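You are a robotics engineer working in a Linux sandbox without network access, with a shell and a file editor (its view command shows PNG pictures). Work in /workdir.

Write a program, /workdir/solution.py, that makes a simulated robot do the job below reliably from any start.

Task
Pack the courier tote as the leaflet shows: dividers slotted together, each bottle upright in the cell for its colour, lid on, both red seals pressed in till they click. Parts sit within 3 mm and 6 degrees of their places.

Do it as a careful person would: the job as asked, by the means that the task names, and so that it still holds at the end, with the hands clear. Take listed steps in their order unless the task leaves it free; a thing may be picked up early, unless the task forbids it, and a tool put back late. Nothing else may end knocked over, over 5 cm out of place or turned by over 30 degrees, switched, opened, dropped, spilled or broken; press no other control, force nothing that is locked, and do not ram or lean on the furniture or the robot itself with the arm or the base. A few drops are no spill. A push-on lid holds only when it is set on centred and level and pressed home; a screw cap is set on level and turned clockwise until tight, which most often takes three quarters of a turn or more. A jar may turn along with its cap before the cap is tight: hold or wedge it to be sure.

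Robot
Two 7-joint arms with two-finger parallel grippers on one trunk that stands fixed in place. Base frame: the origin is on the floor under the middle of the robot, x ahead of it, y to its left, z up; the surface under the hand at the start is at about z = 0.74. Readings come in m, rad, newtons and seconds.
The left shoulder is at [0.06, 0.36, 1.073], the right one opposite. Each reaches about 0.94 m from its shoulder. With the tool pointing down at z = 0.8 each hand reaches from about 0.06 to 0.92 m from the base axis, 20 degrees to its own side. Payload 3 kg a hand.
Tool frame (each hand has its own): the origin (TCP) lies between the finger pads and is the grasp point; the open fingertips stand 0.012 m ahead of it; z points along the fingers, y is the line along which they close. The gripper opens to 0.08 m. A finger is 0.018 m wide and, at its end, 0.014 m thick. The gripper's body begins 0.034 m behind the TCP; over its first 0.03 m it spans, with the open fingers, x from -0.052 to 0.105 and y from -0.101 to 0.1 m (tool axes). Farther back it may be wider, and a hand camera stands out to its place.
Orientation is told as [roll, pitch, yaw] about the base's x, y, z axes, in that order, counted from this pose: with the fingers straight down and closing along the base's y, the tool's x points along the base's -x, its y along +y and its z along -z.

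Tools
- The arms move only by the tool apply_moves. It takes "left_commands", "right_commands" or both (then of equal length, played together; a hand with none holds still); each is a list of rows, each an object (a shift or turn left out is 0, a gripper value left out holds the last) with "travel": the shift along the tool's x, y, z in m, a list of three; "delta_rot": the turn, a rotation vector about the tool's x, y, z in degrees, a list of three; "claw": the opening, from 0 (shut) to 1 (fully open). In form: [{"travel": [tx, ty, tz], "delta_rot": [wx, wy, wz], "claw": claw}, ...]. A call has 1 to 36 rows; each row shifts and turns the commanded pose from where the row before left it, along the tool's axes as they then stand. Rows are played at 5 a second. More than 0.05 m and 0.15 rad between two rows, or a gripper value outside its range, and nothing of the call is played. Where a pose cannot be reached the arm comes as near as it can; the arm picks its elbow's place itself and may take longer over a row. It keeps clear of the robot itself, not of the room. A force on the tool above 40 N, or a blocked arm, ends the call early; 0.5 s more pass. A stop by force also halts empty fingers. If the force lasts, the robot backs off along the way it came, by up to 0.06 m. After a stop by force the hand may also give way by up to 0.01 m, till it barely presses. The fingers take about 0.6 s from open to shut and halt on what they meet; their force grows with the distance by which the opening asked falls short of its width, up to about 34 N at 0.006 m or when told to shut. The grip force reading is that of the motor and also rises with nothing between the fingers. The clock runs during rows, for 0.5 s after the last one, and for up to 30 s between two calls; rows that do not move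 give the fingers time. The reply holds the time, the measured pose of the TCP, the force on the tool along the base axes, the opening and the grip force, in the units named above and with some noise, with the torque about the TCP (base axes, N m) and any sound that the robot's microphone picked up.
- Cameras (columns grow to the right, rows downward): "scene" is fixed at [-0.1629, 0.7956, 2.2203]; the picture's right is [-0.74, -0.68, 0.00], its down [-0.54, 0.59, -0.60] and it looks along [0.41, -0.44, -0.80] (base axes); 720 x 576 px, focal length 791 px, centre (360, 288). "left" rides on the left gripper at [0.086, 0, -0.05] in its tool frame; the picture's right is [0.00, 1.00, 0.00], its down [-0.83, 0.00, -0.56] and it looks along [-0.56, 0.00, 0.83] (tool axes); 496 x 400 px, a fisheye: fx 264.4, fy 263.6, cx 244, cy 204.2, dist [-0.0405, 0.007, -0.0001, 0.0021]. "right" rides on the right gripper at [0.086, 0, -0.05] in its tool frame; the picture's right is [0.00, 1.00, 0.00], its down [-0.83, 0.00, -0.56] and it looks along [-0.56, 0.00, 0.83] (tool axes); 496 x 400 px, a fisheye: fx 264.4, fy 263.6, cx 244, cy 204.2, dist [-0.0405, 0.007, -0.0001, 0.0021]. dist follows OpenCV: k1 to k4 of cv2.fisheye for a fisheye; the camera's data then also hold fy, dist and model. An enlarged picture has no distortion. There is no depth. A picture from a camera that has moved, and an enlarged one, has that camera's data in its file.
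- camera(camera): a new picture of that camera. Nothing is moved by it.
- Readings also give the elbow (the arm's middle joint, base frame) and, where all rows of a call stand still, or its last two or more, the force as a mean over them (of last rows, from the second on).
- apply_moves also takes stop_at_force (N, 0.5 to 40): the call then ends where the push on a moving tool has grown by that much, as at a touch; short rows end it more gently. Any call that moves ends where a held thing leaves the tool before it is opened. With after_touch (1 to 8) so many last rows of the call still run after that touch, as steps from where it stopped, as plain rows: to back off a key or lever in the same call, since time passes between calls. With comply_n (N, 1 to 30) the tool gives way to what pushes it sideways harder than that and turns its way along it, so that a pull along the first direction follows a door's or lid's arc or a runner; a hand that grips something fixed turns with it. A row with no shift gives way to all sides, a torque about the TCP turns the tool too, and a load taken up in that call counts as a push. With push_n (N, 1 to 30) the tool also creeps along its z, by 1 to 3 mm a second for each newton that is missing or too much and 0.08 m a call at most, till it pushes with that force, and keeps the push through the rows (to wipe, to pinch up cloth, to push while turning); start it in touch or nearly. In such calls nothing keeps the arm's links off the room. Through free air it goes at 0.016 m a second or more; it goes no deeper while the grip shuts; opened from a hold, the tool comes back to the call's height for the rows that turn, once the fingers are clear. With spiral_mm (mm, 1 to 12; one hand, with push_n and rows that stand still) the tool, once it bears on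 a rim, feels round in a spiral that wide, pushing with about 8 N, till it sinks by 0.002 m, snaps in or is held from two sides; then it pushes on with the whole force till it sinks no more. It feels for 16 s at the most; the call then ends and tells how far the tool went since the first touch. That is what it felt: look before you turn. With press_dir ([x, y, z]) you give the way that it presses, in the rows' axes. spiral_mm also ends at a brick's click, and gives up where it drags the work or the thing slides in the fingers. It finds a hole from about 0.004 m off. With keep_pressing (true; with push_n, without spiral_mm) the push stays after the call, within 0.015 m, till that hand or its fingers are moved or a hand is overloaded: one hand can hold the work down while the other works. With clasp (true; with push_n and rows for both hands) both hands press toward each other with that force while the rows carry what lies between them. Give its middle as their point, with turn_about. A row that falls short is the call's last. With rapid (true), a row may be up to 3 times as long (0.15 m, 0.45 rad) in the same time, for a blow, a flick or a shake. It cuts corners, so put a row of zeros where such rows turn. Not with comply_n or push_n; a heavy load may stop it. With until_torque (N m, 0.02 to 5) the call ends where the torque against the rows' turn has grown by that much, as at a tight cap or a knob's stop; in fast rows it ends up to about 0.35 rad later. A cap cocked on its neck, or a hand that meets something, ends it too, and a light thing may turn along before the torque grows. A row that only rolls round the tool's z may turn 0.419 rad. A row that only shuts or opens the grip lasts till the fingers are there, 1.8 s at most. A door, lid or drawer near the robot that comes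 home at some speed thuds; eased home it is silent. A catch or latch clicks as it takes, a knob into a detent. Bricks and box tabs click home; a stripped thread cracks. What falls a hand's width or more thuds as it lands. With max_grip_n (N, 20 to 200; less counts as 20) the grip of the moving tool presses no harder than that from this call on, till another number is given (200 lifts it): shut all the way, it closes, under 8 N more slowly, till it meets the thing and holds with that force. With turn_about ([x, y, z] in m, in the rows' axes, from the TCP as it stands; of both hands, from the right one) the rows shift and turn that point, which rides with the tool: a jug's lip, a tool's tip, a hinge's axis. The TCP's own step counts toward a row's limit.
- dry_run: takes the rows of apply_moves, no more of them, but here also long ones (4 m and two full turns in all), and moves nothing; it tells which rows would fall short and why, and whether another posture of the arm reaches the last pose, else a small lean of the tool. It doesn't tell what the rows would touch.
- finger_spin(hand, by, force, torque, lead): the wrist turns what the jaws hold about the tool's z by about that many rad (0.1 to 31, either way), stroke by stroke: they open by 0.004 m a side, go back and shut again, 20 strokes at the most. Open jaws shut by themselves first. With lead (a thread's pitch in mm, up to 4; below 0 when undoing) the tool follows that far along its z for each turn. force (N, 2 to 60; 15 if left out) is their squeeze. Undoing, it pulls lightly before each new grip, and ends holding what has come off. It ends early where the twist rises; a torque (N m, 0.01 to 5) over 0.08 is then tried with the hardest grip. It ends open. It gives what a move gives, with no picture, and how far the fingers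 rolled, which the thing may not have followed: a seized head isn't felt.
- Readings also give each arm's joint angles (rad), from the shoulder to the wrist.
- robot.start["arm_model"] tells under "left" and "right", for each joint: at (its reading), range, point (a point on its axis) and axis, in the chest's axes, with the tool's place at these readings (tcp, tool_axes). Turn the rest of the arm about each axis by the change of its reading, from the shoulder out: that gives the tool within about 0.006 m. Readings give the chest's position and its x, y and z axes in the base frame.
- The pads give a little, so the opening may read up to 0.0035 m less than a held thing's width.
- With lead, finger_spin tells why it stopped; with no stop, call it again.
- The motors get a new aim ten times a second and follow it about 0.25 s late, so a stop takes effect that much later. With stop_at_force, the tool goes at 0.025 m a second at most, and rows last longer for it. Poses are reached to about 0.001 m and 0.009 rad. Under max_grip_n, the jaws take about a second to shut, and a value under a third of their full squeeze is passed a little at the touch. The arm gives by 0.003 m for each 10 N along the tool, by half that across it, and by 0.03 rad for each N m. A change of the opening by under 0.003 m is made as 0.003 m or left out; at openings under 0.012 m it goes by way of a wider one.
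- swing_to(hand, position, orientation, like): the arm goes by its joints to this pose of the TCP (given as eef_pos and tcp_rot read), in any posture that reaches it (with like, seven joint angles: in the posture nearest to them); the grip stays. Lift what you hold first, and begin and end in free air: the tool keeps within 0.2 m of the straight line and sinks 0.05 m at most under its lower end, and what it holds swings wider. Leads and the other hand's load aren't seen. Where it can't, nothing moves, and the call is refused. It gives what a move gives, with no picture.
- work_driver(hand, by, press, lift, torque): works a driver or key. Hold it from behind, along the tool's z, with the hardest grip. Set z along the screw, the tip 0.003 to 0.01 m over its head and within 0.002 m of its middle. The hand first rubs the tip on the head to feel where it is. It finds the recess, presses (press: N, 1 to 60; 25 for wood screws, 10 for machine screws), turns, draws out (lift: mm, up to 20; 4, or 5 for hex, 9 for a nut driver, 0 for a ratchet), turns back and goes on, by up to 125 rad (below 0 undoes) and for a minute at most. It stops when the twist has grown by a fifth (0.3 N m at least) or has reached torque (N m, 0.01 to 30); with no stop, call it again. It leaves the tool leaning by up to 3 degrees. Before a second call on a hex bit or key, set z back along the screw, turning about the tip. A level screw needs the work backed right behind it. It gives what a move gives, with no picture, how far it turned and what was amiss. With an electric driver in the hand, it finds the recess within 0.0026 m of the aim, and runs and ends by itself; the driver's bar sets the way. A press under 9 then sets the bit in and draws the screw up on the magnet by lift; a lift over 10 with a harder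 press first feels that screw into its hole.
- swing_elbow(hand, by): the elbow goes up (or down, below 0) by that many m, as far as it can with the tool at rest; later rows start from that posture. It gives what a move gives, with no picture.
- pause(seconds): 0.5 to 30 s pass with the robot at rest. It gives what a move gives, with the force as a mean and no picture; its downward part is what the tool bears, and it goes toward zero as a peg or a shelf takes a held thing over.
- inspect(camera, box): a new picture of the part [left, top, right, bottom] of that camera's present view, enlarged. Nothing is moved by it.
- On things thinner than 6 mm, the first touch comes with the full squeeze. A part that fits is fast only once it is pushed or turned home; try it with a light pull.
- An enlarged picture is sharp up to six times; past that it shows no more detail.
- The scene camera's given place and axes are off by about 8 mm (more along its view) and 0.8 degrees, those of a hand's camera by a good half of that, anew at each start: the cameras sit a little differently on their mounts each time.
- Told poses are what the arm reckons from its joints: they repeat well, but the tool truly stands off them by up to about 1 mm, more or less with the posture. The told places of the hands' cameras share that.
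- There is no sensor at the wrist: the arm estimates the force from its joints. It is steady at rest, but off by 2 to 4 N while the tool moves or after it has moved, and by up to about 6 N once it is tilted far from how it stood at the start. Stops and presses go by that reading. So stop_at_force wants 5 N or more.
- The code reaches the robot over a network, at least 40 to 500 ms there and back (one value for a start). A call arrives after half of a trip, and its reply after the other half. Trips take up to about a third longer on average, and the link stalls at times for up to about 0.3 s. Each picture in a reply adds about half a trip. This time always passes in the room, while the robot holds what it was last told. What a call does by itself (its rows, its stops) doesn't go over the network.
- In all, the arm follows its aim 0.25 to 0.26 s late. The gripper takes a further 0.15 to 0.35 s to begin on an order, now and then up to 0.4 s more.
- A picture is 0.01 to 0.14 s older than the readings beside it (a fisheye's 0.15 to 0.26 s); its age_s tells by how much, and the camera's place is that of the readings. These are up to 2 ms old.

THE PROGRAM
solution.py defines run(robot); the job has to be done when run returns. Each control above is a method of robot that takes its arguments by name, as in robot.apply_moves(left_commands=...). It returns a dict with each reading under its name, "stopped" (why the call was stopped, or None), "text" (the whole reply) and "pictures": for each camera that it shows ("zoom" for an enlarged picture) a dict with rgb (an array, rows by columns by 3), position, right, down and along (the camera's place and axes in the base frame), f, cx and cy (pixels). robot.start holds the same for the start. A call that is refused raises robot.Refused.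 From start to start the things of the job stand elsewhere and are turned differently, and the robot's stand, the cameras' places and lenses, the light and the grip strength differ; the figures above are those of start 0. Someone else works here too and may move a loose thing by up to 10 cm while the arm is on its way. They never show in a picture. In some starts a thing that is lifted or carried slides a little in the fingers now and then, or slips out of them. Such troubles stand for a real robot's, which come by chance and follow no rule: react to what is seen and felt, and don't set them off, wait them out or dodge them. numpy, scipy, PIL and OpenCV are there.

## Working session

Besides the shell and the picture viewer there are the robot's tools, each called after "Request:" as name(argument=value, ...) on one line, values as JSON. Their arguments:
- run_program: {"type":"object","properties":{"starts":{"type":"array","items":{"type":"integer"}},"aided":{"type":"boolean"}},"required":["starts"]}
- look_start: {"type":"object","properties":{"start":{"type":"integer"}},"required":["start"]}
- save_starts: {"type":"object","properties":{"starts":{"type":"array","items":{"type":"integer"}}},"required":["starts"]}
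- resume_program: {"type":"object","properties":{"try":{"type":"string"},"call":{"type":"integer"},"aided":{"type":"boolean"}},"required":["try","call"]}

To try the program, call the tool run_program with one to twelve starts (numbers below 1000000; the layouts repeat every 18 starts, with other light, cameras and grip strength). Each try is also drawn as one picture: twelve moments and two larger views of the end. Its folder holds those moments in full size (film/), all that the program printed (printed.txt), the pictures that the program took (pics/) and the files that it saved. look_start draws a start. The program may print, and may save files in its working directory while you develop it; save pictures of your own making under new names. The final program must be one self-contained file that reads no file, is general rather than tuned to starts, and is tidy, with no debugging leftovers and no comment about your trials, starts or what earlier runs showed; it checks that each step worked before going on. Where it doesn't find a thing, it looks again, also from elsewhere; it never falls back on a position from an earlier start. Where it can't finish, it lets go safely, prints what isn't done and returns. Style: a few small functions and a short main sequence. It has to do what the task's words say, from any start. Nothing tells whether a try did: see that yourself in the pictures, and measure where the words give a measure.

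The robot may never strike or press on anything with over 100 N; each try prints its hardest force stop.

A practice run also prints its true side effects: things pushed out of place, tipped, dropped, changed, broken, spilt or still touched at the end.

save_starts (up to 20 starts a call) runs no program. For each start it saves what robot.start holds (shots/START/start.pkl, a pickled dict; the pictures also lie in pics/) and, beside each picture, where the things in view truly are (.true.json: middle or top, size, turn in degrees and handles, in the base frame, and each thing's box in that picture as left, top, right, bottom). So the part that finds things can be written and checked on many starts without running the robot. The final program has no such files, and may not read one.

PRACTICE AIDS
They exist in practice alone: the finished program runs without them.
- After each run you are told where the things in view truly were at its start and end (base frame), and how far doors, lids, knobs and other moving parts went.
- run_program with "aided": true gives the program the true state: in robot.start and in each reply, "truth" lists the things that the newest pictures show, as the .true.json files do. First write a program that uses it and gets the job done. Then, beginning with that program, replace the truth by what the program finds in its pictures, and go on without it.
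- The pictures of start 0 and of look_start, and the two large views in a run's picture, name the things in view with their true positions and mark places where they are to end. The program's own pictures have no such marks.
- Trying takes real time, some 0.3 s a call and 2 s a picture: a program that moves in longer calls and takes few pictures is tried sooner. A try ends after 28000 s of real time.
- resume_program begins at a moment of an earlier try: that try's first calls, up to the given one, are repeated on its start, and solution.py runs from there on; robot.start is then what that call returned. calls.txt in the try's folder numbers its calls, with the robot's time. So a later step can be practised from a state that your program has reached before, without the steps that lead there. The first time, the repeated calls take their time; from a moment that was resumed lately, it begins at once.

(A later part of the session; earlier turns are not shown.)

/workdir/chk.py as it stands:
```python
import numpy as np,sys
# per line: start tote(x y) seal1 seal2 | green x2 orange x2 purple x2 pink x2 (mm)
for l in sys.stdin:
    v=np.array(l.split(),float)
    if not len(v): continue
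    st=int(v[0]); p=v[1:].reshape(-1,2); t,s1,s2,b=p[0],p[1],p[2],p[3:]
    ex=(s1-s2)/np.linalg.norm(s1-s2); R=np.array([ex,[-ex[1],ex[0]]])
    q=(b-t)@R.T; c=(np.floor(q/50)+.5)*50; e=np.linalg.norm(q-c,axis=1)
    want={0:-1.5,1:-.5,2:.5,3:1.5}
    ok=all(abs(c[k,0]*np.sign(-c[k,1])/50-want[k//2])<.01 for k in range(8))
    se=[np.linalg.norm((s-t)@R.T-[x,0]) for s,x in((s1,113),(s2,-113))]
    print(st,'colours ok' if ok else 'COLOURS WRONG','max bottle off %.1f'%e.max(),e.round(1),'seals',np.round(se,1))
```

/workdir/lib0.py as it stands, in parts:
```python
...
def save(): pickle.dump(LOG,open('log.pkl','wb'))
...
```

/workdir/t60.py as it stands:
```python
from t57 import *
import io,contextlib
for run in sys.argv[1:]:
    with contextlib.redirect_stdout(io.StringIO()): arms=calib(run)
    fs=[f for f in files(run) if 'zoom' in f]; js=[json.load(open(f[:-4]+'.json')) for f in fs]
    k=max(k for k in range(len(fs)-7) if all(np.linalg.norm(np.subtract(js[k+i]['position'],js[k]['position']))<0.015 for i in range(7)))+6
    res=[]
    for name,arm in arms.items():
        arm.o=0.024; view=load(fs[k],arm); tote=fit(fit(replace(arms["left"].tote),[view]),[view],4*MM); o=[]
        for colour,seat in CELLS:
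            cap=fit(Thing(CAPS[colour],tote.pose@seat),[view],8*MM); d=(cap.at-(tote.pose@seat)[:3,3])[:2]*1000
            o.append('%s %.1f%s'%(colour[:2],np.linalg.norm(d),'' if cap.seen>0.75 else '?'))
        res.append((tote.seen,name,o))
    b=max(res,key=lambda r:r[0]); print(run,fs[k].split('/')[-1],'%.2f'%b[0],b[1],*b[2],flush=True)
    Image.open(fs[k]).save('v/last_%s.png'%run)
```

View /workdir/v/a.png

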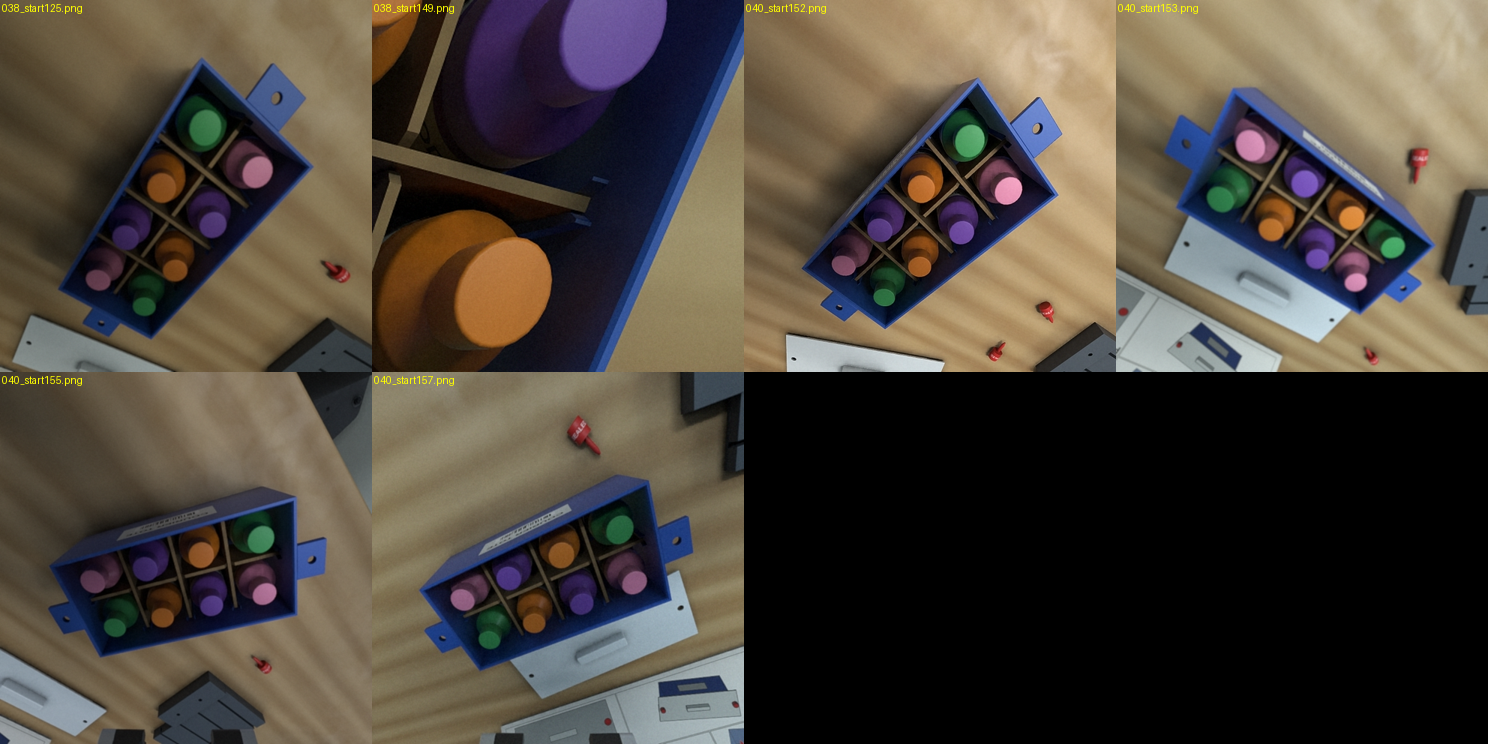

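Request:
run_program(starts=[161,162,163,164,165,166,167,168,169,170,171,172])

```text
start 161: the program ran to its end; ended at 877 s after 560 calls; force stops 0; side effects: none; picture: runs/041_start161/film.png
truly, at the start (base frame, m): courier tote middle [0.577, -0.025, 0.789], turned 177.0 degrees; long divider middle [0.744, 0.337, 0.775], turned -89.0 degrees; short divider middle [0.612, 0.335, 0.775], turned -89.0 degrees; short divider middle [0.656, 0.336, 0.775], turned -89.0 degrees; short divider middle [0.7, 0.336, 0.775], turned -89.0 degrees; green bottle middle [0.767, -0.221, 0.783], turned -57.0 degrees; green bottle middle [0.863, -0.273, 0.783], turned -18.0 degrees; orange bottle middle [0.621, -0.313, 0.783], turned 165.0 degrees; orange bottle middle [0.698, 0.196, 0.783], turned 7.0 degrees; purple bottle middle [0.837, -0.138, 0.783], turned 155.0 degrees; purple bottle middle [0.685, 0.097, 0.783], turned 78.0 degrees; pink bottle middle [0.611, -0.156, 0.783], turned 33.0 degrees; pink bottle middle [0.709, -0.31, 0.783], turned 10.0 degrees; tote lid middle [0.849, 0.029, 0.753], turned -87.0 degrees; red seal middle [0.537, 0.184, 0.748], turned 87.0 degrees; red seal middle [0.814, 0.37, 0.748], turned -45.0 degrees
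truly, at the end (base frame, m): courier tote middle [0.582, -0.026, 0.789], turned 178.0 degrees; long divider middle [0.582, -0.026, 0.774], turned -2.0 degrees; short divider middle [0.532, -0.025, 0.774], turned -92.0 degrees; short divider middle [0.582, -0.027, 0.774], turned -92.0 degrees; short divider middle [0.632, -0.028, 0.774], turned -92.0 degrees; green bottle middle [0.658, -0.003, 0.787], turned -14.0 degrees; green bottle middle [0.507, -0.049, 0.787], turned -141.0 degrees; orange bottle middle [0.555, -0.049, 0.787], turned -107.0 degrees; orange bottle middle [0.607, -0.002, 0.787], turned -85.0 degrees; purple bottle middle [0.606, -0.051, 0.787], turned -132.0 degrees; purple bottle middle [0.559, -0.001, 0.787], turned 106.0 degrees; pink bottle middle [0.509, 0.0, 0.787], turned 136.0 degrees; pink bottle middle [0.655, -0.052, 0.787], turned 144.0 degrees; tote lid middle [0.582, -0.027, 0.845], turned -2.0 degrees; red seal middle [0.695, -0.03, 0.839], turned -87.0 degrees; red seal middle [0.469, -0.023, 0.839], turned 101.0 degrees
The tote is packed and sealed.

start 162: the program ran to its end; ended at 1145 s after 682 calls; force stops 0; side effects: none; picture: runs/041_start162/film.png
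truly, at the start (base frame, m): courier tote middle [0.504, 0.057, 0.789], turned 124.0 degrees; long divider middle [0.7, 0.357, 0.775], turned -91.0 degrees; short divider middle [0.568, 0.359, 0.775], turned -91.0 degrees; short divider middle [0.612, 0.358, 0.775], turned -91.0 degrees; short divider middle [0.656, 0.358, 0.775], turned -91.0 degrees; green bottle middle [0.761, -0.162, 0.783], turned -43.0 degrees; green bottle middle [0.687, -0.119, 0.783], turned 79.0 degrees; orange bottle middle [0.46, -0.137, 0.783], turned 110.0 degrees; orange bottle middle [0.611, -0.15, 0.783], turned 118.0 degrees; purple bottle middle [0.537, -0.293, 0.783], turned 177.0 degrees; purple bottle middle [0.681, -0.052, 0.783], turned 117.0 degrees; pink bottle middle [0.645, -0.225, 0.783], turned 145.0 degrees; pink bottle middle [0.538, -0.195, 0.783], turned 147.0 degrees; tote lid middle [0.755, 0.12, 0.753], turned -90.0 degrees; red seal middle [0.742, 0.415, 0.748], turned -89.0 degrees; red seal middle [0.482, 0.365, 0.748], turned 134.0 degrees
truly, at the end (base frame, m): courier tote middle [0.503, 0.058, 0.789], turned 124.0 degrees; tote lid middle [0.504, 0.058, 0.845], turned -56.0 degrees; red seal middle [0.44, 0.151, 0.839], turned 60.0 degrees; red seal middle [0.567, -0.036, 0.839], turned -24.0 degrees; guide spool middle [0.56, -0.71, 0.766], turned -90.0 degrees; unwinder base middle [0.61, -0.55, 0.795], turned -90.0 degrees; scanner battery middle [0.46, 0.8, 0.746], turned -87.0 degrees; scanner battery middle [0.548, 0.8, 0.746], turned -90.0 degrees; green bush middle [0.55, -0.39, 0.746], turned -90.0 degrees; narrow label roll middle [0.67, -0.73, 0.76], turned -90.0 degrees; red brake ring middle [0.73, -0.6, 0.745], turned -90.0 degrees
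Starting this step over: the part slipped out of the fingers.
Starting this step over: the seal is not where it was.
The tote is packed and sealed.

start 163: the program ran to its end; ended at 991 s after 592 calls; force stops 0; side effects: none; picture: runs/041_start163/film.png
truly, at the start (base frame, m): courier tote middle [0.608, -0.04, 0.789], turned 103.0 degrees; long divider middle [0.583, 0.222, 0.775], turned -105.0 degrees; short divider middle [0.455, 0.257, 0.775], turned -105.0 degrees; short divider middle [0.498, 0.245, 0.775], turned -105.0 degrees; short divider middle [0.54, 0.234, 0.775], turned -105.0 degrees; green bottle middle [0.817, -0.34, 0.783], turned 121.0 degrees; green bottle middle [0.783, -0.242, 0.783], turned 61.0 degrees; orange bottle middle [0.518, -0.375, 0.783], turned -8.0 degrees; orange bottle middle [0.602, -0.232, 0.783], turned 149.0 degrees; purple bottle middle [0.417, -0.283, 0.783], turned 61.0 degrees; purple bottle middle [0.439, 0.022, 0.783], turned 94.0 degrees; pink bottle middle [0.697, -0.253, 0.783], turned -97.0 degrees; pink bottle middle [0.349, -0.083, 0.783], turned -97.0 degrees; tote lid middle [0.755, -0.03, 0.753], turned -90.0 degrees; red seal middle [0.714, 0.333, 0.748], turned 172.0 degrees; red seal middle [0.745, 0.159, 0.748], turned -84.0 degrees
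truly, at the end (base frame, m): courier tote middle [0.609, -0.042, 0.789], turned 104.0 degrees; long divider middle [0.609, -0.042, 0.774], turned -76.0 degrees; short divider middle [0.597, 0.007, 0.774], turned -166.0 degrees; short divider middle [0.609, -0.042, 0.774], turned -166.0 degrees; short divider middle [0.621, -0.09, 0.774], turned -166.0 degrees; green bottle middle [0.568, 0.024, 0.787], turned -90.0 degrees; green bottle middle [0.651, -0.109, 0.787], turned -149.0 degrees; orange bottle middle [0.579, -0.023, 0.787], turned 5.0 degrees; orange bottle middle [0.639, -0.059, 0.787], turned 163.0 degrees; purple bottle middle [0.591, -0.073, 0.787], turned 75.0 degrees; purple bottle middle [0.628, -0.011, 0.787], turned 62.0 degrees; pink bottle middle [0.616, 0.037, 0.787], turned -38.0 degrees; pink bottle middle [0.604, -0.121, 0.787], turned -68.0 degrees; tote lid middle [0.609, -0.042, 0.845], turned 104.0 degrees; red seal middle [0.583, 0.068, 0.839], turned 58.0 degrees; red seal middle [0.636, -0.152, 0.839], turned -179.0 degrees
Starting this step over: the lid is not where it was.
The tote is packed and sealed.

start 164: the program ran to its end; ended at 1044 s after 540 calls; force stops 0; side effects: none; picture: runs/041_start164/film.png
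truly, at the start (base frame, m): courier tote middle [0.686, 0.077, 0.789], turned 89.0 degrees; long divider middle [0.749, 0.402, 0.775], turned -105.0 degrees; short divider middle [0.622, 0.437, 0.775], turned -105.0 degrees; short divider middle [0.665, 0.426, 0.775], turned -105.0 degrees; short divider middle [0.707, 0.414, 0.775], turned -105.0 degrees; green bottle middle [0.521, 0.029, 0.783], turned -79.0 degrees; green bottle middle [0.649, -0.159, 0.783], turned -69.0 degrees; orange bottle middle [0.548, 0.113, 0.783], turned -112.0 degrees; orange bottle middle [0.662, 0.258, 0.783], turned -56.0 degrees; purple bottle middle [0.83, -0.122, 0.783], turned 3.0 degrees; purple bottle middle [0.813, -0.207, 0.783], turned 17.0 degrees; pink bottle middle [0.471, -0.111, 0.783], turned -18.0 degrees; pink bottle middle [0.562, -0.041, 0.783], turned -151.0 degrees; tote lid middle [0.853, 0.102, 0.753], turned -74.0 degrees; red seal middle [0.87, 0.481, 0.748], turned 29.0 degrees; red seal middle [0.886, 0.323, 0.748], turned 88.0 degrees
truly, at the end (base frame, m): courier tote middle [0.694, 0.076, 0.789], turned 89.0 degrees; long divider middle [0.694, 0.076, 0.774], turned -91.0 degrees; short divider middle [0.695, 0.126, 0.774], turned -1.0 degrees; short divider middle [0.694, 0.076, 0.774], turned -1.0 degrees; short divider middle [0.694, 0.026, 0.774], turned -1.0 degrees; green bottle middle [0.718, 0.0, 0.787], turned 10.0 degrees; green bottle middle [0.671, 0.151, 0.787], turned 36.0 degrees; orange bottle middle [0.671, 0.101, 0.787], turned 7.0 degrees; orange bottle middle [0.72, 0.051, 0.787], turned 48.0 degrees; purple bottle middle [0.668, 0.051, 0.787], turned -12.0 degrees; purple bottle middle [0.719, 0.101, 0.787], turned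 31.0 degrees; pink bottle middle [0.669, 0.001, 0.787], turned -3.0 degrees; pink bottle middle [0.72, 0.151, 0.787], turned -152.0 degrees; tote lid middle [0.695, 0.076, 0.845], turned 89.0 degrees; red seal middle [0.695, 0.189, 0.839], turned 85.0 degrees; red seal middle [0.693, -0.037, 0.839], turned -127.0 degrees
The tote is packed and sealed.

start 165: the program ran to its end; ended at 914 s after 525 calls; force stops 0; side effects: none; picture: runs/041_start165/film.png
truly, at the start (base frame, m): courier tote middle [0.694, 0.048, 0.789], turned -85.0 degrees; long divider middle [0.843, 0.35, 0.775], turned -61.0 degrees; short divider middle [0.727, 0.287, 0.775], turned -61.0 degrees; short divider middle [0.766, 0.308, 0.775], turned -61.0 degrees; short divider middle [0.804, 0.329, 0.775], turned -61.0 degrees; green bottle middle [0.574, -0.318, 0.783], turned -1.0 degrees; green bottle middle [0.791, -0.333, 0.783], turned -24.0 degrees; orange bottle middle [0.722, -0.24, 0.783], turned 141.0 degrees; orange bottle middle [0.482, -0.041, 0.783], turned -158.0 degrees; purple bottle middle [0.721, -0.141, 0.783], turned 87.0 degrees; purple bottle middle [0.661, -0.31, 0.783], turned -51.0 degrees; pink bottle middle [0.564, -0.392, 0.783], turned 126.0 degrees; pink bottle middle [0.588, -0.092, 0.783], turned 61.0 degrees; tote lid middle [0.857, 0.033, 0.753], turned -90.0 degrees; red seal middle [0.554, 0.177, 0.748], turned 131.0 degrees; red seal middle [0.539, 0.087, 0.748], turned 75.0 degrees
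truly, at the end (base frame, m): courier tote middle [0.696, 0.047, 0.789], turned -85.0 degrees; long divider middle [0.696, 0.046, 0.774], turned -85.0 degrees; short divider middle [0.692, 0.097, 0.774], turned 5.0 degrees; short divider middle [0.696, 0.047, 0.774], turned 5.0 degrees; short divider middle [0.7, -0.003, 0.774], turned 5.0 degrees; green bottle middle [0.665, 0.119, 0.787], turned 138.0 degrees; green bottle middle [0.727, -0.025, 0.787], turned 116.0 degrees; orange bottle middle [0.67, 0.07, 0.787], turned 161.0 degrees; orange bottle middle [0.723, 0.023, 0.787], turned -35.0 degrees; purple bottle middle [0.719, 0.074, 0.787], turned 92.0 degrees; purple bottle middle [0.673, 0.021, 0.787], turned -31.0 degrees; pink bottle middle [0.677, -0.03, 0.787], turned 176.0 degrees; pink bottle middle [0.714, 0.124, 0.787], turned 66.0 degrees; tote lid middle [0.696, 0.046, 0.845], turned -85.0 degrees; red seal middle [0.687, 0.16, 0.839], turned 173.0 degrees; red seal middle [0.705, -0.066, 0.839], turned -93.0 degrees
The tote is packed and sealed.

start 166: the program ran to its end; ended at 1356 s after 699 calls; force stops 0; side effects: none; picture: runs/041_start166/film.png
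truly, at the start (base frame, m): courier tote middle [0.535, -0.002, 0.789], turned 69.0 degrees; long divider middle [0.741, 0.245, 0.775], turned -90.0 degrees; short divider middle [0.609, 0.245, 0.775], turned -90.0 degrees; short divider middle [0.653, 0.245, 0.775], turned -90.0 degrees; short divider middle [0.697, 0.245, 0.775], turned -90.0 degrees; green bottle middle [0.722, -0.17, 0.783], turned -106.0 degrees; green bottle middle [0.787, -0.333, 0.783], turned 65.0 degrees; orange bottle middle [0.553, -0.352, 0.783], turned -172.0 degrees; orange bottle middle [0.775, -0.266, 0.783], turned -120.0 degrees; purple bottle middle [0.546, -0.445, 0.783], turned -22.0 degrees; purple bottle middle [0.594, -0.274, 0.783], turned -172.0 degrees; pink bottle middle [0.674, -0.399, 0.783], turned -44.0 degrees; pink bottle middle [0.603, -0.189, 0.783], turned -82.0 degrees; tote lid middle [0.826, -0.03, 0.753], turned -87.0 degrees; red seal middle [0.676, 0.346, 0.748], turned -40.0 degrees; red seal middle [0.68, -0.052, 0.748], turned 5.0 degrees
truly, at the end (base frame, m): courier tote middle [0.541, 0.0, 0.789], turned 69.0 degrees; long divider middle [0.541, 0.0, 0.774], turned -111.0 degrees; short divider middle [0.56, 0.046, 0.774], turned -21.0 degrees; short divider middle [0.541, 0.0, 0.774], turned -21.0 degrees; short divider middle [0.523, -0.046, 0.774], turned -21.0 degrees; green bottle middle [0.538, -0.078, 0.787], turned -8.0 degrees; green bottle middle [0.547, 0.08, 0.787], turned 178.0 degrees; orange bottle middle [0.556, -0.031, 0.787], turned -29.0 degrees; orange bottle middle [0.528, 0.033, 0.787], turned 149.0 degrees; purple bottle middle [0.574, 0.014, 0.787], turned 121.0 degrees; purple bottle middle [0.508, -0.014, 0.787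], turned -28.0 degrees; pink bottle middle [0.592, 0.061, 0.787], turned -73.0 degrees; tote lid middle [0.541, 0.001, 0.845], turned -111.0 degrees; red seal middle [0.5, -0.105, 0.839], turned -55.0 degrees; red seal middle [0.582, 0.105, 0.839], turned 173.0 degrees; green bush middle [0.6, -0.54, 0.746], turned -90.0 degrees
Starting this step over: the part slipped out of the fingers.
The tote is packed and sealed.

start 167: the program ran to its end; ended at 782 s after 505 calls; force stops 0; side effects: none; picture: runs/041_start167/film.png
truly, at the start (base frame, m): courier tote middle [0.575, 0.178, 0.789], turned -12.0 degrees; long divider middle [0.805, 0.413, 0.775], turned -90.0 degrees; short divider middle [0.673, 0.414, 0.775], turned -90.0 degrees; short divider middle [0.717, 0.414, 0.775], turned -90.0 degrees; short divider middle [0.761, 0.414, 0.775], turned -90.0 degrees; green bottle middle [0.661, -0.094, 0.783], turned 116.0 degrees; green bottle middle [0.433, -0.201, 0.783], turned -169.0 degrees; orange bottle middle [0.608, -0.023, 0.783], turned 132.0 degrees; orange bottle middle [0.641, -0.187, 0.783], turned -169.0 degrees; purple bottle middle [0.835, -0.223, 0.783], turned 123.0 degrees; purple bottle middle [0.582, -0.234, 0.783], turned 93.0 degrees; pink bottle middle [0.454, -0.017, 0.783], turned -151.0 degrees; pink bottle middle [0.756, -0.14, 0.783], turned -62.0 degrees; tote lid middle [0.783, 0.078, 0.753], turned -93.0 degrees; red seal middle [0.516, 0.331, 0.748], turned 24.0 degrees; red seal middle [0.517, 0.474, 0.748], turned 65.0 degrees
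truly, at the end (base frame, m): courier tote middle [0.576, 0.177, 0.789], turned -12.0 degrees; long divider middle [0.576, 0.177, 0.774], turned -12.0 degrees; short divider middle [0.528, 0.187, 0.774], turned -102.0 degrees; short divider middle [0.576, 0.177, 0.774], turned -102.0 degrees; short divider middle [0.625, 0.167, 0.774], turned -102.0 degrees; green bottle middle [0.499, 0.167, 0.787], turned 0.0 degrees; green bottle middle [0.655, 0.186, 0.787], turned -166.0 degrees; orange bottle middle [0.607, 0.196, 0.787], turned 165.0 degrees; orange bottle middle [0.548, 0.157, 0.787], turned -106.0 degrees; purple bottle middle [0.597, 0.147, 0.787], turned -173.0 degrees; purple bottle middle [0.558, 0.207, 0.787], turned 171.0 degrees; pink bottle middle [0.508, 0.217, 0.787], turned -73.0 degrees; pink bottle middle [0.645, 0.137, 0.787], turned 46.0 degrees; tote lid middle [0.577, 0.176, 0.845], turned -12.0 degrees; red seal middle [0.466, 0.2, 0.839], turned 60.0 degrees; red seal middle [0.687, 0.153, 0.839], turned 61.0 degrees
The tote is packed and sealed.

start 168: the program ran to its end; ended at 1507 s after 760 calls; force stops 0; side effects: none; picture: runs/041_start168/film.png
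truly, at the start (base frame, m): courier tote middle [0.571, 0.037, 0.789], turned -89.0 degrees; long divider middle [0.741, 0.295, 0.775], turned -90.0 degrees; short divider middle [0.609, 0.295, 0.775], turned -90.0 degrees; short divider middle [0.653, 0.295, 0.775], turned -90.0 degrees; short divider middle [0.697, 0.295, 0.775], turned -90.0 degrees; green bottle middle [0.676, -0.178, 0.783], turned 113.0 degrees; green bottle middle [0.801, -0.319, 0.783], turned 128.0 degrees; orange bottle middle [0.678, -0.268, 0.783], turned -176.0 degrees; orange bottle middle [0.69, 0.04, 0.783], turned 91.0 degrees; purple bottle middle [0.45, -0.257, 0.783], turned 5.0 degrees; purple bottle middle [0.802, -0.184, 0.783], turned -74.0 degrees; pink bottle middle [0.599, -0.362, 0.783], turned -10.0 degrees; pink bottle middle [0.689, 0.11, 0.783], turned 177.0 degrees; tote lid middle [0.805, 0.02, 0.753], turned -90.0 degrees; red seal middle [0.479, 0.232, 0.748], turned -56.0 degrees; red seal middle [0.548, 0.303, 0.748], turned -128.0 degrees
truly, at the end (base frame, m): courier tote middle [0.634, 0.037, 0.789], turned -89.0 degrees; tote lid middle [0.635, 0.037, 0.845], turned -89.0 degrees; red seal middle [0.635, -0.076, 0.839], turned 98.0 degrees; red seal middle [0.633, 0.15, 0.839], turned -174.0 degrees; scanner battery middle [0.51, 0.7, 0.746], turned -87.0 degrees; green bush middle [0.6, -0.49, 0.746], turned -90.0 degrees; scanner battery middle [0.598, 0.7, 0.746], turned -90.0 degrees; unwinder base middle [0.66, -0.65, 0.795], turned -90.0 degrees; guide spool middle [0.61, -0.81, 0.766], turned -90.0 degrees; scanner battery middle [0.7, 0.735, 0.746], turned -91.0 degrees; grey platter middle [0.71, -0.46, 0.754], turned -90.0 degrees
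Starting this step over: the part slipped out of the fingers.
Starting this step over: the seal is not where it was.
Starting this step over: no hand can bring the seal to its place.
The tote is packed and sealed.

start 169: the program ran to its end; ended at 990 s after 526 calls; force stops 0; side effects: none; picture: runs/041_start169/film.png
truly, at the start (base frame, m): courier tote middle [0.628, 0.001, 0.789], turned -86.0 degrees; long divider middle [0.675, 0.275, 0.775], turned -89.0 degrees; short divider middle [0.543, 0.272, 0.775], turned -89.0 degrees; short divider middle [0.587, 0.273, 0.775], turned -89.0 degrees; short divider middle [0.631, 0.274, 0.775], turned -89.0 degrees; green bottle middle [0.512, -0.15, 0.783], turned 91.0 degrees; green bottle middle [0.425, -0.113, 0.783], turned -95.0 degrees; orange bottle middle [0.678, -0.222, 0.783], turned -83.0 degrees; orange bottle middle [0.442, 0.018, 0.783], turned 90.0 degrees; purple bottle middle [0.603, -0.351, 0.783], turned 177.0 degrees; purple bottle middle [0.503, -0.433, 0.783], turned -103.0 degrees; pink bottle middle [0.453, -0.289, 0.783], turned -106.0 degrees; pink bottle middle [0.531, 0.018, 0.783], turned 3.0 degrees; tote lid middle [0.755, 0.02, 0.753], turned -90.0 degrees; red seal middle [0.757, 0.257, 0.748], turned 134.0 degrees; red seal middle [0.444, 0.158, 0.748], turned -140.0 degrees
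truly, at the end (base frame, m): courier tote middle [0.628, -0.001, 0.789], turned -86.0 degrees; long divider middle [0.628, -0.001, 0.774], turned -86.0 degrees; short divider middle [0.624, 0.049, 0.774], turned 4.0 degrees; short divider middle [0.628, -0.001, 0.774], turned 4.0 degrees; short divider middle [0.632, -0.051, 0.774], turned 4.0 degrees; green bottle middle [0.657, -0.074, 0.787], turned -144.0 degrees; green bottle middle [0.597, 0.073, 0.787], turned -91.0 degrees; orange bottle middle [0.655, -0.023, 0.787], turned -63.0 degrees; orange bottle middle [0.602, 0.022, 0.787], turned 79.0 degrees; purple bottle middle [0.605, -0.027, 0.787], turned -165.0 degrees; purple bottle middle [0.651, 0.027, 0.787], turned -84.0 degrees; pink bottle middle [0.608, -0.078, 0.787], turned -176.0 degrees; pink bottle middle [0.647, 0.076, 0.787], turned 22.0 degrees; tote lid middle [0.628, -0.001, 0.845], turned 94.0 degrees; red seal middle [0.636, -0.113, 0.839], turned -72.0 degrees; red seal middle [0.62, 0.112, 0.839], turned 64.0 degrees
The tote is packed and sealed.

start 170: the program ran to its end; ended at 973 s after 559 calls; force stops 0; side effects: none; picture: runs/041_start170/film.png
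truly, at the start (base frame, m): courier tote middle [0.509, -0.095, 0.789], turned -17.0 degrees; long divider middle [0.697, 0.299, 0.775], turned -95.0 degrees; short divider middle [0.566, 0.31, 0.775], turned -95.0 degrees; short divider middle [0.609, 0.306, 0.775], turned -95.0 degrees; short divider middle [0.653, 0.302, 0.775], turned -95.0 degrees; green bottle middle [0.627, -0.332, 0.783], turned -142.0 degrees; green bottle middle [0.666, -0.253, 0.783], turned 164.0 degrees; orange bottle middle [0.506, -0.399, 0.783], turned 86.0 degrees; orange bottle middle [0.502, -0.266, 0.783], turned 160.0 degrees; purple bottle middle [0.851, -0.276, 0.783], turned -24.0 degrees; purple bottle middle [0.741, -0.322, 0.783], turned -155.0 degrees; pink bottle middle [0.611, -0.418, 0.783], turned 142.0 degrees; pink bottle middle [0.663, 0.046, 0.783], turned 22.0 degrees; tote lid middle [0.801, -0.039, 0.753], turned -74.0 degrees; red seal middle [0.559, 0.14, 0.748], turned -119.0 degrees; red seal middle [0.652, 0.124, 0.748], turned 6.0 degrees
truly, at the end (base frame, m): courier tote middle [0.511, -0.095, 0.789], turned -18.0 degrees; long divider middle [0.511, -0.096, 0.774], turned -18.0 degrees; short divider middle [0.463, -0.081, 0.774], turned -107.0 degrees; short divider middle [0.511, -0.096, 0.774], turned -107.0 degrees; short divider middle [0.558, -0.11, 0.774], turned -108.0 degrees; green bottle middle [0.432, -0.096, 0.787], turned -114.0 degrees; green bottle middle [0.59, -0.094, 0.787], turned -168.0 degrees; orange bottle middle [0.543, -0.079, 0.787], turned 155.0 degrees; orange bottle middle [0.478, -0.111, 0.787], turned -127.0 degrees; purple bottle middle [0.527, -0.126, 0.787], turned 47.0 degrees; purple bottle middle [0.495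, -0.063, 0.787], turned -83.0 degrees; pink bottle middle [0.575, -0.142, 0.787], turned -101.0 degrees; pink bottle middle [0.448, -0.05, 0.787], turned 76.0 degrees; tote lid middle [0.51, -0.095, 0.845], turned -17.0 degrees; red seal middle [0.619, -0.129, 0.839], turned 36.0 degrees; red seal middle [0.403, -0.061, 0.839], turned 56.0 degrees
The tote is packed and sealed.

start 171: the program ran to its end; ended at 1153 s after 684 calls; force stops 0; side effects: none; picture: runs/041_start171/film.png
truly, at the start (base frame, m): courier tote middle [0.618, 0.031, 0.789], turned -90.0 degrees; long divider middle [0.58, 0.343, 0.775], turned -53.0 degrees; short divider middle [0.475, 0.264, 0.775], turned -53.0 degrees; short divider middle [0.51, 0.291, 0.775], turned -53.0 degrees; short divider middle [0.545, 0.317, 0.775], turned -53.0 degrees; green bottle middle [0.784, -0.296, 0.783], turned 158.0 degrees; green bottle middle [0.625, -0.208, 0.783], turned 33.0 degrees; orange bottle middle [0.48, -0.023, 0.783], turned 0.0 degrees; orange bottle middle [0.561, -0.283, 0.783], turned 49.0 degrees; purple bottle middle [0.613, -0.358, 0.783], turned -37.0 degrees; purple bottle middle [0.656, -0.28, 0.783], turned -176.0 degrees; pink bottle middle [0.536, -0.156, 0.783], turned 167.0 degrees; pink bottle middle [0.709, -0.21, 0.783], turned 171.0 degrees; tote lid middle [0.757, 0.056, 0.753], turned -89.0 degrees; red seal middle [0.529, 0.109, 0.748], turned -143.0 degrees; red seal middle [0.781, 0.27, 0.748], turned 63.0 degrees
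truly, at the end (base frame, m): courier tote middle [0.62, 0.034, 0.789], turned -90.0 degrees; tote lid middle [0.621, 0.035, 0.845], turned 90.0 degrees; red seal middle [0.619, -0.079, 0.839], turned -104.0 degrees; red seal middle [0.621, 0.147, 0.839], turned 93.0 degrees; scanner battery middle [0.46, 0.7, 0.746], turned -87.0 degrees; scanner battery middle [0.548, 0.7, 0.746], turned -90.0 degrees; green bush middle [0.55, -0.49, 0.746], turned -90.0 degrees; unwinder base middle [0.61, -0.65, 0.795], turned -90.0 degrees; guide spool middle [0.56, -0.81, 0.766], turned -90.0 degrees; scanner battery middle [0.65, 0.735, 0.746], turned -91.0 degrees; grey platter middle [0.66, -0.46, 0.754], turned -90.0 degrees; slotted block middle [0.542, 0.29, 0.753], turned -53.0 degrees
Starting this step over: the part slipped out of the fingers.
Starting this step over: the seal is not where it was.
The tote is packed and sealed.

start 172: the program ran to its end; ended at 1194 s after 701 calls; force stops 0; side effects: none; picture: runs/041_start172/film.png
truly, at the start (base frame, m): courier tote middle [0.52, 0.056, 0.789], turned 156.0 degrees; long divider middle [0.771, 0.339, 0.775], turned -86.0 degrees; short divider middle [0.64, 0.331, 0.775], turned -86.0 degrees; short divider middle [0.683, 0.334, 0.775], turned -86.0 degrees; short divider middle [0.727, 0.336, 0.775], turned -86.0 degrees; green bottle middle [0.619, -0.346, 0.783], turned 127.0 degrees; green bottle middle [0.503, -0.319, 0.783], turned -117.0 degrees; orange bottle middle [0.71, -0.257, 0.783], turned 35.0 degrees; orange bottle middle [0.451, -0.084, 0.783], turned 27.0 degrees; purple bottle middle [0.518, -0.104, 0.783], turned 98.0 degrees; purple bottle middle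 [0.782, -0.139, 0.783], turned 75.0 degrees; pink bottle middle [0.553, -0.192, 0.783], turned -178.0 degrees; pink bottle middle [0.808, -0.207, 0.783], turned 71.0 degrees; tote lid middle [0.775, 0.057, 0.753], turned 98.0 degrees; red seal middle [0.576, 0.442, 0.748], turned -3.0 degrees; red seal middle [0.555, 0.194, 0.748], turned -61.0 degrees
truly, at the end (base frame, m): courier tote middle [0.525, 0.053, 0.789], turned 157.0 degrees; long divider middle [0.525, 0.053, 0.774], turned -24.0 degrees; short divider middle [0.479, 0.072, 0.774], turned -113.0 degrees; short divider middle [0.525, 0.053, 0.774], turned -113.0 degrees; short divider middle [0.57, 0.032, 0.774], turned -113.0 degrees; green bottle middle [0.603, 0.046, 0.787], turned 147.0 degrees; green bottle middle [0.446, 0.061, 0.787], turned -95.0 degrees; orange bottle middle [0.558, 0.065, 0.787], turned 64.0 degrees; purple bottle middle [0.512, 0.086, 0.787], turned 133.0 degrees; purple bottle middle [0.538, 0.019, 0.787], turned 127.0 degrees; pink bottle middle [0.465, 0.105, 0.787], turned -96.0 degrees; pink bottle middle [0.583, 0.0, 0.787], turned 62.0 degrees; tote lid middle [0.525, 0.053, 0.845], turned 157.0 degrees; red seal middle [0.421, 0.098, 0.839], turned 27.0 degrees; red seal middle [0.628, 0.008, 0.839], turned -110.0 degrees; guide spool middle [0.61, -0.76, 0.766], turned -90.0 degrees
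Starting this step over: the part slipped out of the fingers.
Starting this step over: the part slipped out of the fingers.
The tote is packed and sealed.
```

```bash
cd /workdir; python3 chk.py <<'E'
161 582 -26 695 -30 469 -23 658 -3 507 -49 555 -49 607 -2 606 -51 559 -1 509 0 655 -52
163 609 -42 583 68 636 -152 568 24 651 -109 579 -23 639 -59 591 -73 628 -11 616 37 604 -121
164 694 76 695 189 693 -37 718 0 671 151 671 101 720 51 668 51 719 101 669 1 720 151
165 696 47 687 160 705 -66 665 119 727 -25 670 70 723 23 719 74 673 21 677 -30 714 124
167 576 177 466 200 687 153 499 167 655 186 607 196 548 157 597 147 558 207 508 217 645 137
169 628 -1 636 -113 620 112 657 -74 597 73 655 -23 602 22 605 -27 651 27 608 -78 647 76
170 511 -95 619 -129 403 -61 432 -96 590 -94 543 -79 478 -111 527 -126 495 -63 575 -142 448 -50
E
rm v/last_*; sed -i "s/k=max(k for k in range(len(fs)-7) if all(np.linalg.norm(np.subtract(js\[k+i\]\['position'\],js\[k\]\['position'\]))<0.015 for i in range(7)))+6/k=max(k for k in range(len(fs)-7) if all(np.linalg.norm(np.subtract(js[k+i]['position'],js[k]['position']))<0.04 and js[k+i]['f']<700 for i in range(7)))+6/" t60.py; export OMP_NUM_THREADS=1; python3 t60.py 041_start162 041_start166 041_start168 038_start149 > /tmp/o1.txt 2>&1 & python3 t60.py 041_start171 041_start172 038_start148 038_start143 > /tmp/o2.txt 2>&1; wait; cat /tmp/o1.txt /tmp/o2.txt; python3 - <<'E'
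from PIL import Image,ImageDraw
import glob
fs=sorted(glob.glob('/workdir/v/last_*.png'));S=372
o=Image.new('RGB',(4*S,2*S))
for k,f in enumerate(fs):
    t=Image.open(f).convert('RGB');t.thumbnail((S,S));ImageDraw.Draw(t).text((2,2),f.split('last_')[1],fill='yellow');o.paste(t,(k%4*S,k//4*S))
o.save('/workdir/v/a.png')
E
```

```text
161 colours ok max bottle off 1.8 [0.4 0.8 1.7 0.8 0.8 1.4 1.8 1.8] seals [0.5 0.5]
163 colours ok max bottle off 1.8 [1.4 0.1 0.6 1.5 1.  1.  0.3 1.8] seals [0.5 0.6]
164 colours ok max bottle off 1.8 [0.9 1.4 1.8 1.2 0.8 0.3 0.7 0.4] seals [0. 0.]
165 colours ok max bottle off 1.1 [0.8 0.8 0.9 1.1 0.1 0.9 0.3 1. ] seals [0.4 0.4]
167 colours ok max bottle off 1.9 [1.9 0.5 1.4 1.8 1.8 1.3 0.2 0.8] seals [0.7 0.7]
169 colours ok max bottle off 1.3 [1.3 1.2 1.2 0.7 0.7 1.3 0.6 0.7] seals [0.7 0.3]
170 colours ok max bottle off 1.7 [0.3 0.3 0.7 1.7 0.5 0.7 0.6 1.7] seals [0.2 0.2]
041_start162 523_zoom.png 0.89 right pi 1.0 pu 0.2 or 1.2 gr 0.6 gr 0.4 or 0.4 pu 0.8 pi 0.7
041_start166 613_zoom.png 0.96 right pi 0.5 pu 0.2 or 1.4 gr 1.3 gr 1.3 or 0.6 pu 1.1 pi 0.5
041_start168 545_zoom.png 0.83 right pi 1.2 pu 1.1 or 1.8 gr 1.3 gr 1.3 or 0.7 pu 0.6 pi 1.0
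038_start149 455_zoom.png 0.90 right pi 0.6 pu 0.6 or 1.0 gr 1.1 gr 0.6 or 0.5 pu 0.4 pi 1.0
041_start171 468_zoom.png 0.88 right pi 0.3 pu 0.4 or 0.7 gr 0.4 gr 0.7 or 0.2 pu 0.3 pi 1.1
041_start172 608_zoom.png 0.94 right pi 0.9 pu 0.3 or 0.6 gr 1.2 gr 1.3 or 0.4 pu 0.7 pi 1.1
038_start148 534_zoom.png 0.96 right pi 0.7 pu 1.7 or 1.3 gr 1.7 gr 1.5 or 1.0 pu 1.4 pi 1.9
Traceback (most recent call last):
  File "/workdir/t60.py", line 6, in <module>
    k=max(k for k in range(len(fs)-7) if all(np.linalg.norm(np.subtract(js[k+i]['position'],js[k]['position']))<0.04 and js[k+i]['f']<700 for i in range(7)))+6
      ~~~^^^^^^^^^^^^^^^^^^^^^^^^^^^^^^^^^^^^^^^^^^^^^^^^^^^^^^^^^^^^^^^^^^^^^^^^^^^^^^^^^^^^^^^^^^^^^^^^^^^^^^^^^^^^^^^^^^^^^^^^^^^^^^^^^^^^^^^^^^^^^^^^^^^^
ValueError: max() iterable argument is empty
```

View /workdir/v/a.png

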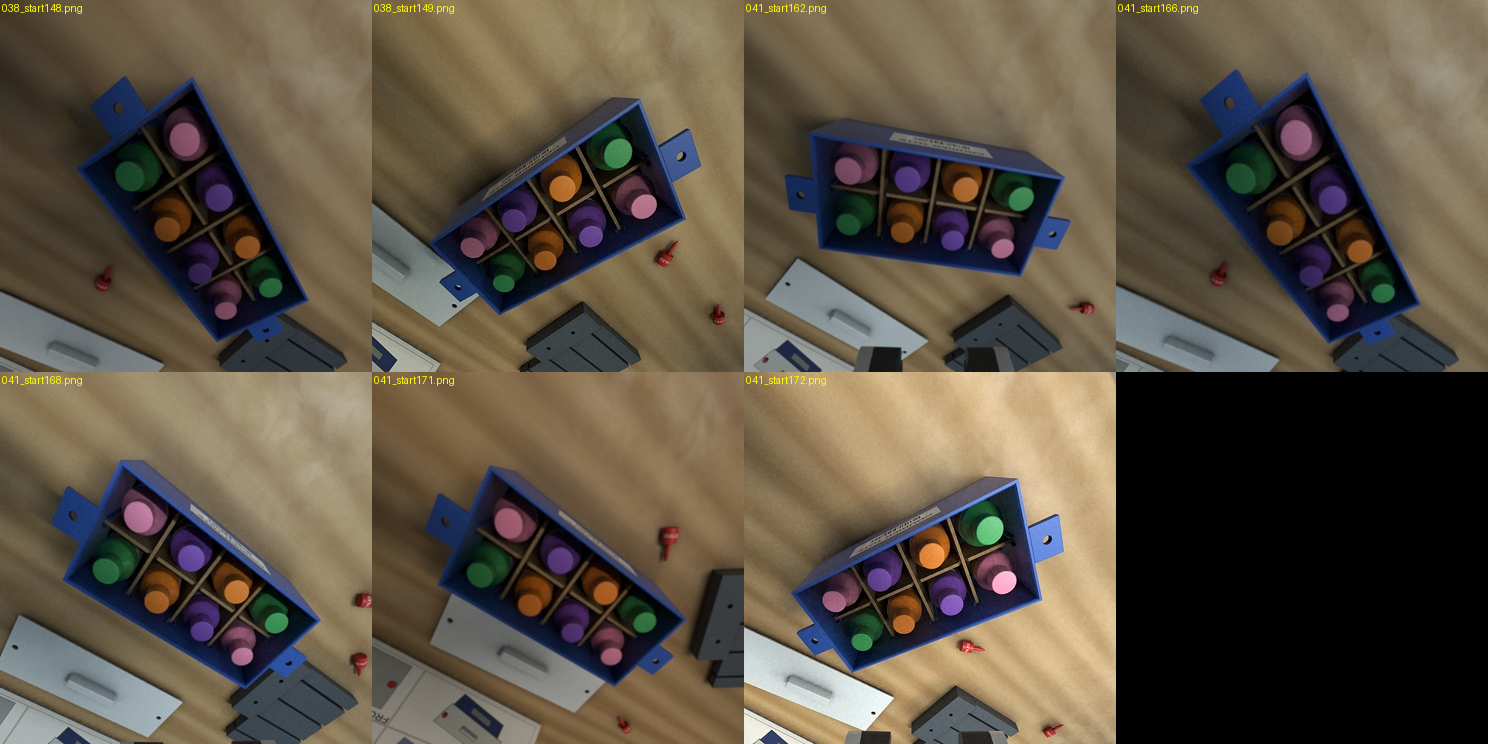

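View /workdir/runs/041_start168/film.png

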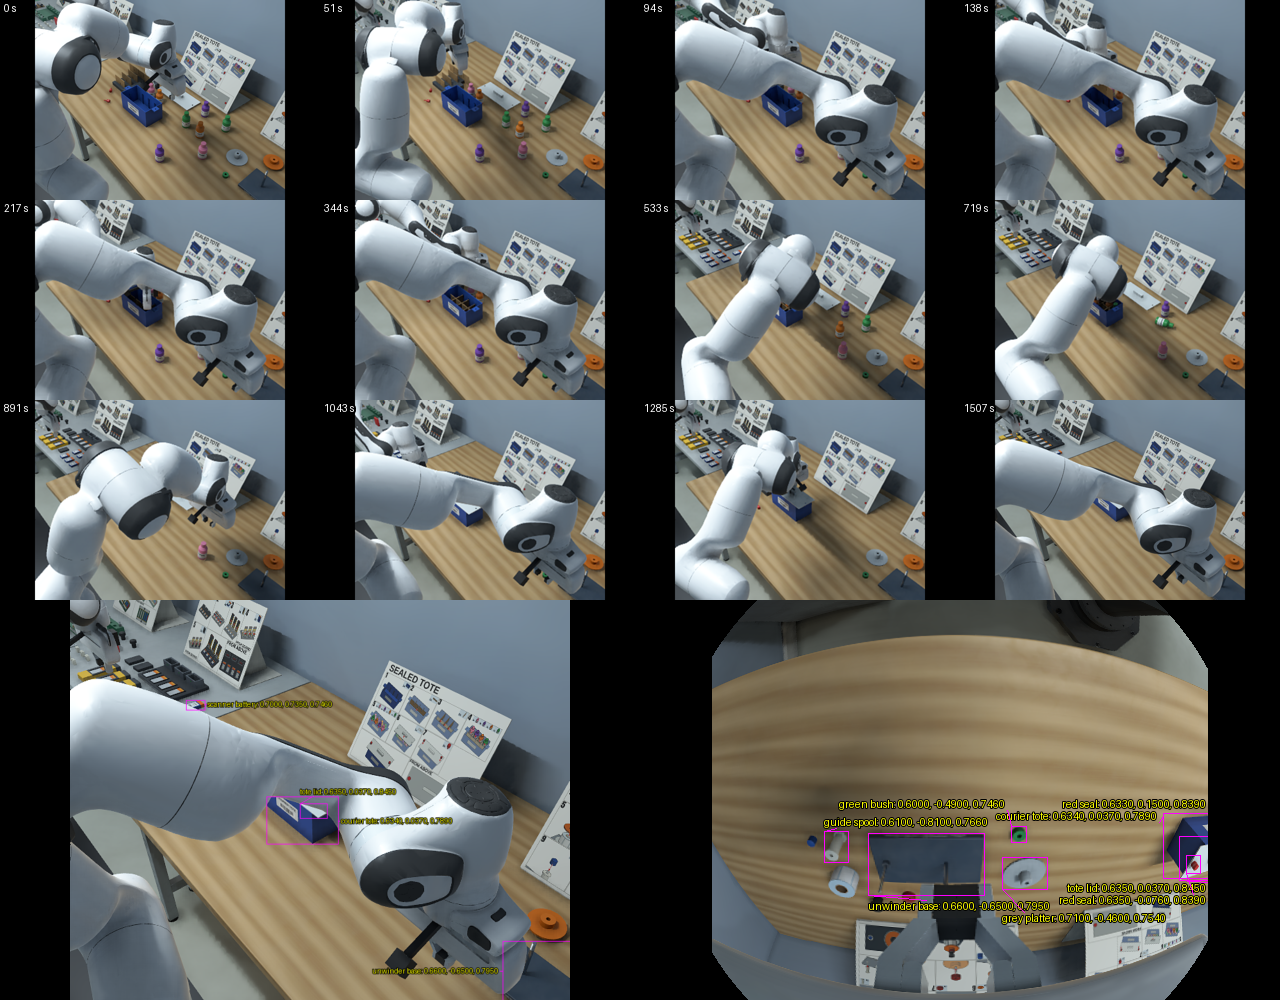

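```bash
cd /workdir && cmp solution.py /tmp/final_039.py && echo same && python3 -m py_compile solution.py && wc -l solution.py && grep -nE "open\(|truth|pickle|np\.load|imwrite|\.save\(" solution.py | head; ls -d */ | head -30; ls -d tries/* 2>/dev/null | tail -26
```

```text
same
1801 solution.py
__pycache__/
pics/
runs/
shots/
src/
start0/
v/
```

```bash
cd /workdir && ls runs | tail -30; for d in $(ls -d runs/040* runs/041* 2>/dev/null); do echo "== $d"; ls $d | head -20; done | head -60
```

```text
038_start144
038_start145
038_start146
038_start147
038_start148
038_start149
040_start142
040_start150
040_start151
040_start152
040_start153
040_start154
040_start155
040_start156
040_start157
040_start158
040_start159
040_start160
041_start161
041_start162
041_start163
041_start164
041_start165
041_start166
041_start167
041_start168
041_start169
041_start170
041_start171
041_start172
== runs/040_start142
calls.txt
film
film.png
pics
printed.txt
solution.py
== runs/040_start150
calls.txt
film
film.png
pics
printed.txt
solution.py
== runs/040_start151
calls.txt
film
film.png
pics
printed.txt
solution.py
== runs/040_start152
calls.txt
film
film.png
pics
printed.txt
solution.py
== runs/040_start153
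calls.txt
film
film.png
pics
printed.txt
solution.py
== runs/040_start154
calls.txt
film
film.png
pics
printed.txt
solution.py
== runs/040_start155
calls.txt
film
film.png
pics
printed.txt
solution.py
== runs/040_start156
calls.txt
film
film.png
pics
printed.txt
solution.py
== runs/040_start157
calls.txt
film
film.png
```

```bash
cd /workdir && for d in $(ls -d runs/040* runs/041*); do cmp -s $d/solution.py solution.py && s=same || s=DIFF; echo "== $d $s"; cut -c1-170 $d/printed.txt | head -14; done
```

```text
== runs/040_start142 same
The tote is packed and sealed.
== runs/040_start150 same
Starting this step over: the part slipped out of the fingers.
The tote is packed and sealed.
== runs/040_start151 same
The tote is packed and sealed.
== runs/040_start152 same
Starting this step over: the seal is not where it was.
The tote is packed and sealed.
== runs/040_start153 same
Starting this step over: the part slipped out of the fingers.
The tote is packed and sealed.
== runs/040_start154 same
The tote is packed and sealed.
== runs/040_start155 same
Starting this step over: the part slipped out of the fingers.
Starting this step over: the part slipped out of the fingers.
The tote is packed and sealed.
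== runs/040_start156 same
Starting this step over: the part slipped out of the fingers.
Starting this step over: the part slipped out of the fingers.
The tote is packed and sealed.
== runs/040_start157 same
Starting this step over: the part slipped out of the fingers.
Starting this step over: the seal is not where it was.
The tote is packed and sealed.
== runs/040_start158 same
Starting this step over: the part slipped out of the fingers.
The tote is packed and sealed.
== runs/040_start159 same
Starting this step over: the part slipped out of the fingers.
Starting this step over: the part slipped out of the fingers.
The tote is packed and sealed.
== runs/040_start160 same
The tote is packed and sealed.
== runs/041_start161 same
The tote is packed and sealed.
== runs/041_start162 same
Starting this step over: the part slipped out of the fingers.
Starting this step over: the seal is not where it was.
The tote is packed and sealed.
== runs/041_start163 same
Starting this step over: the lid is not where it was.
The tote is packed and sealed.
== runs/041_start164 same
The tote is packed and sealed.
== runs/041_start165 same
The tote is packed and sealed.
== runs/041_start166 same
Starting this step over: the part slipped out of the fingers.
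The tote is packed and sealed.
== runs/041_start167 same
The tote is packed and sealed.
== runs/041_start168 same
Starting this step over: the part slipped out of the fingers.
Starting this step over: the seal is not where it was.
Starting this step over: no hand can bring the seal to its place.
The tote is packed and sealed.
== runs/041_start169 same
The tote is packed and sealed.
== runs/041_start170 same
The tote is packed and sealed.
== runs/041_start171 same
Starting this step over: the part slipped out of the fingers.
Starting this step over: the seal is not where it was.
The tote is packed and sealed.
== runs/041_start172 same
Starting this step over: the part slipped out of the fingers.
Starting this step over: the part slipped out of the fingers.
The tote is packed and sealed.
```

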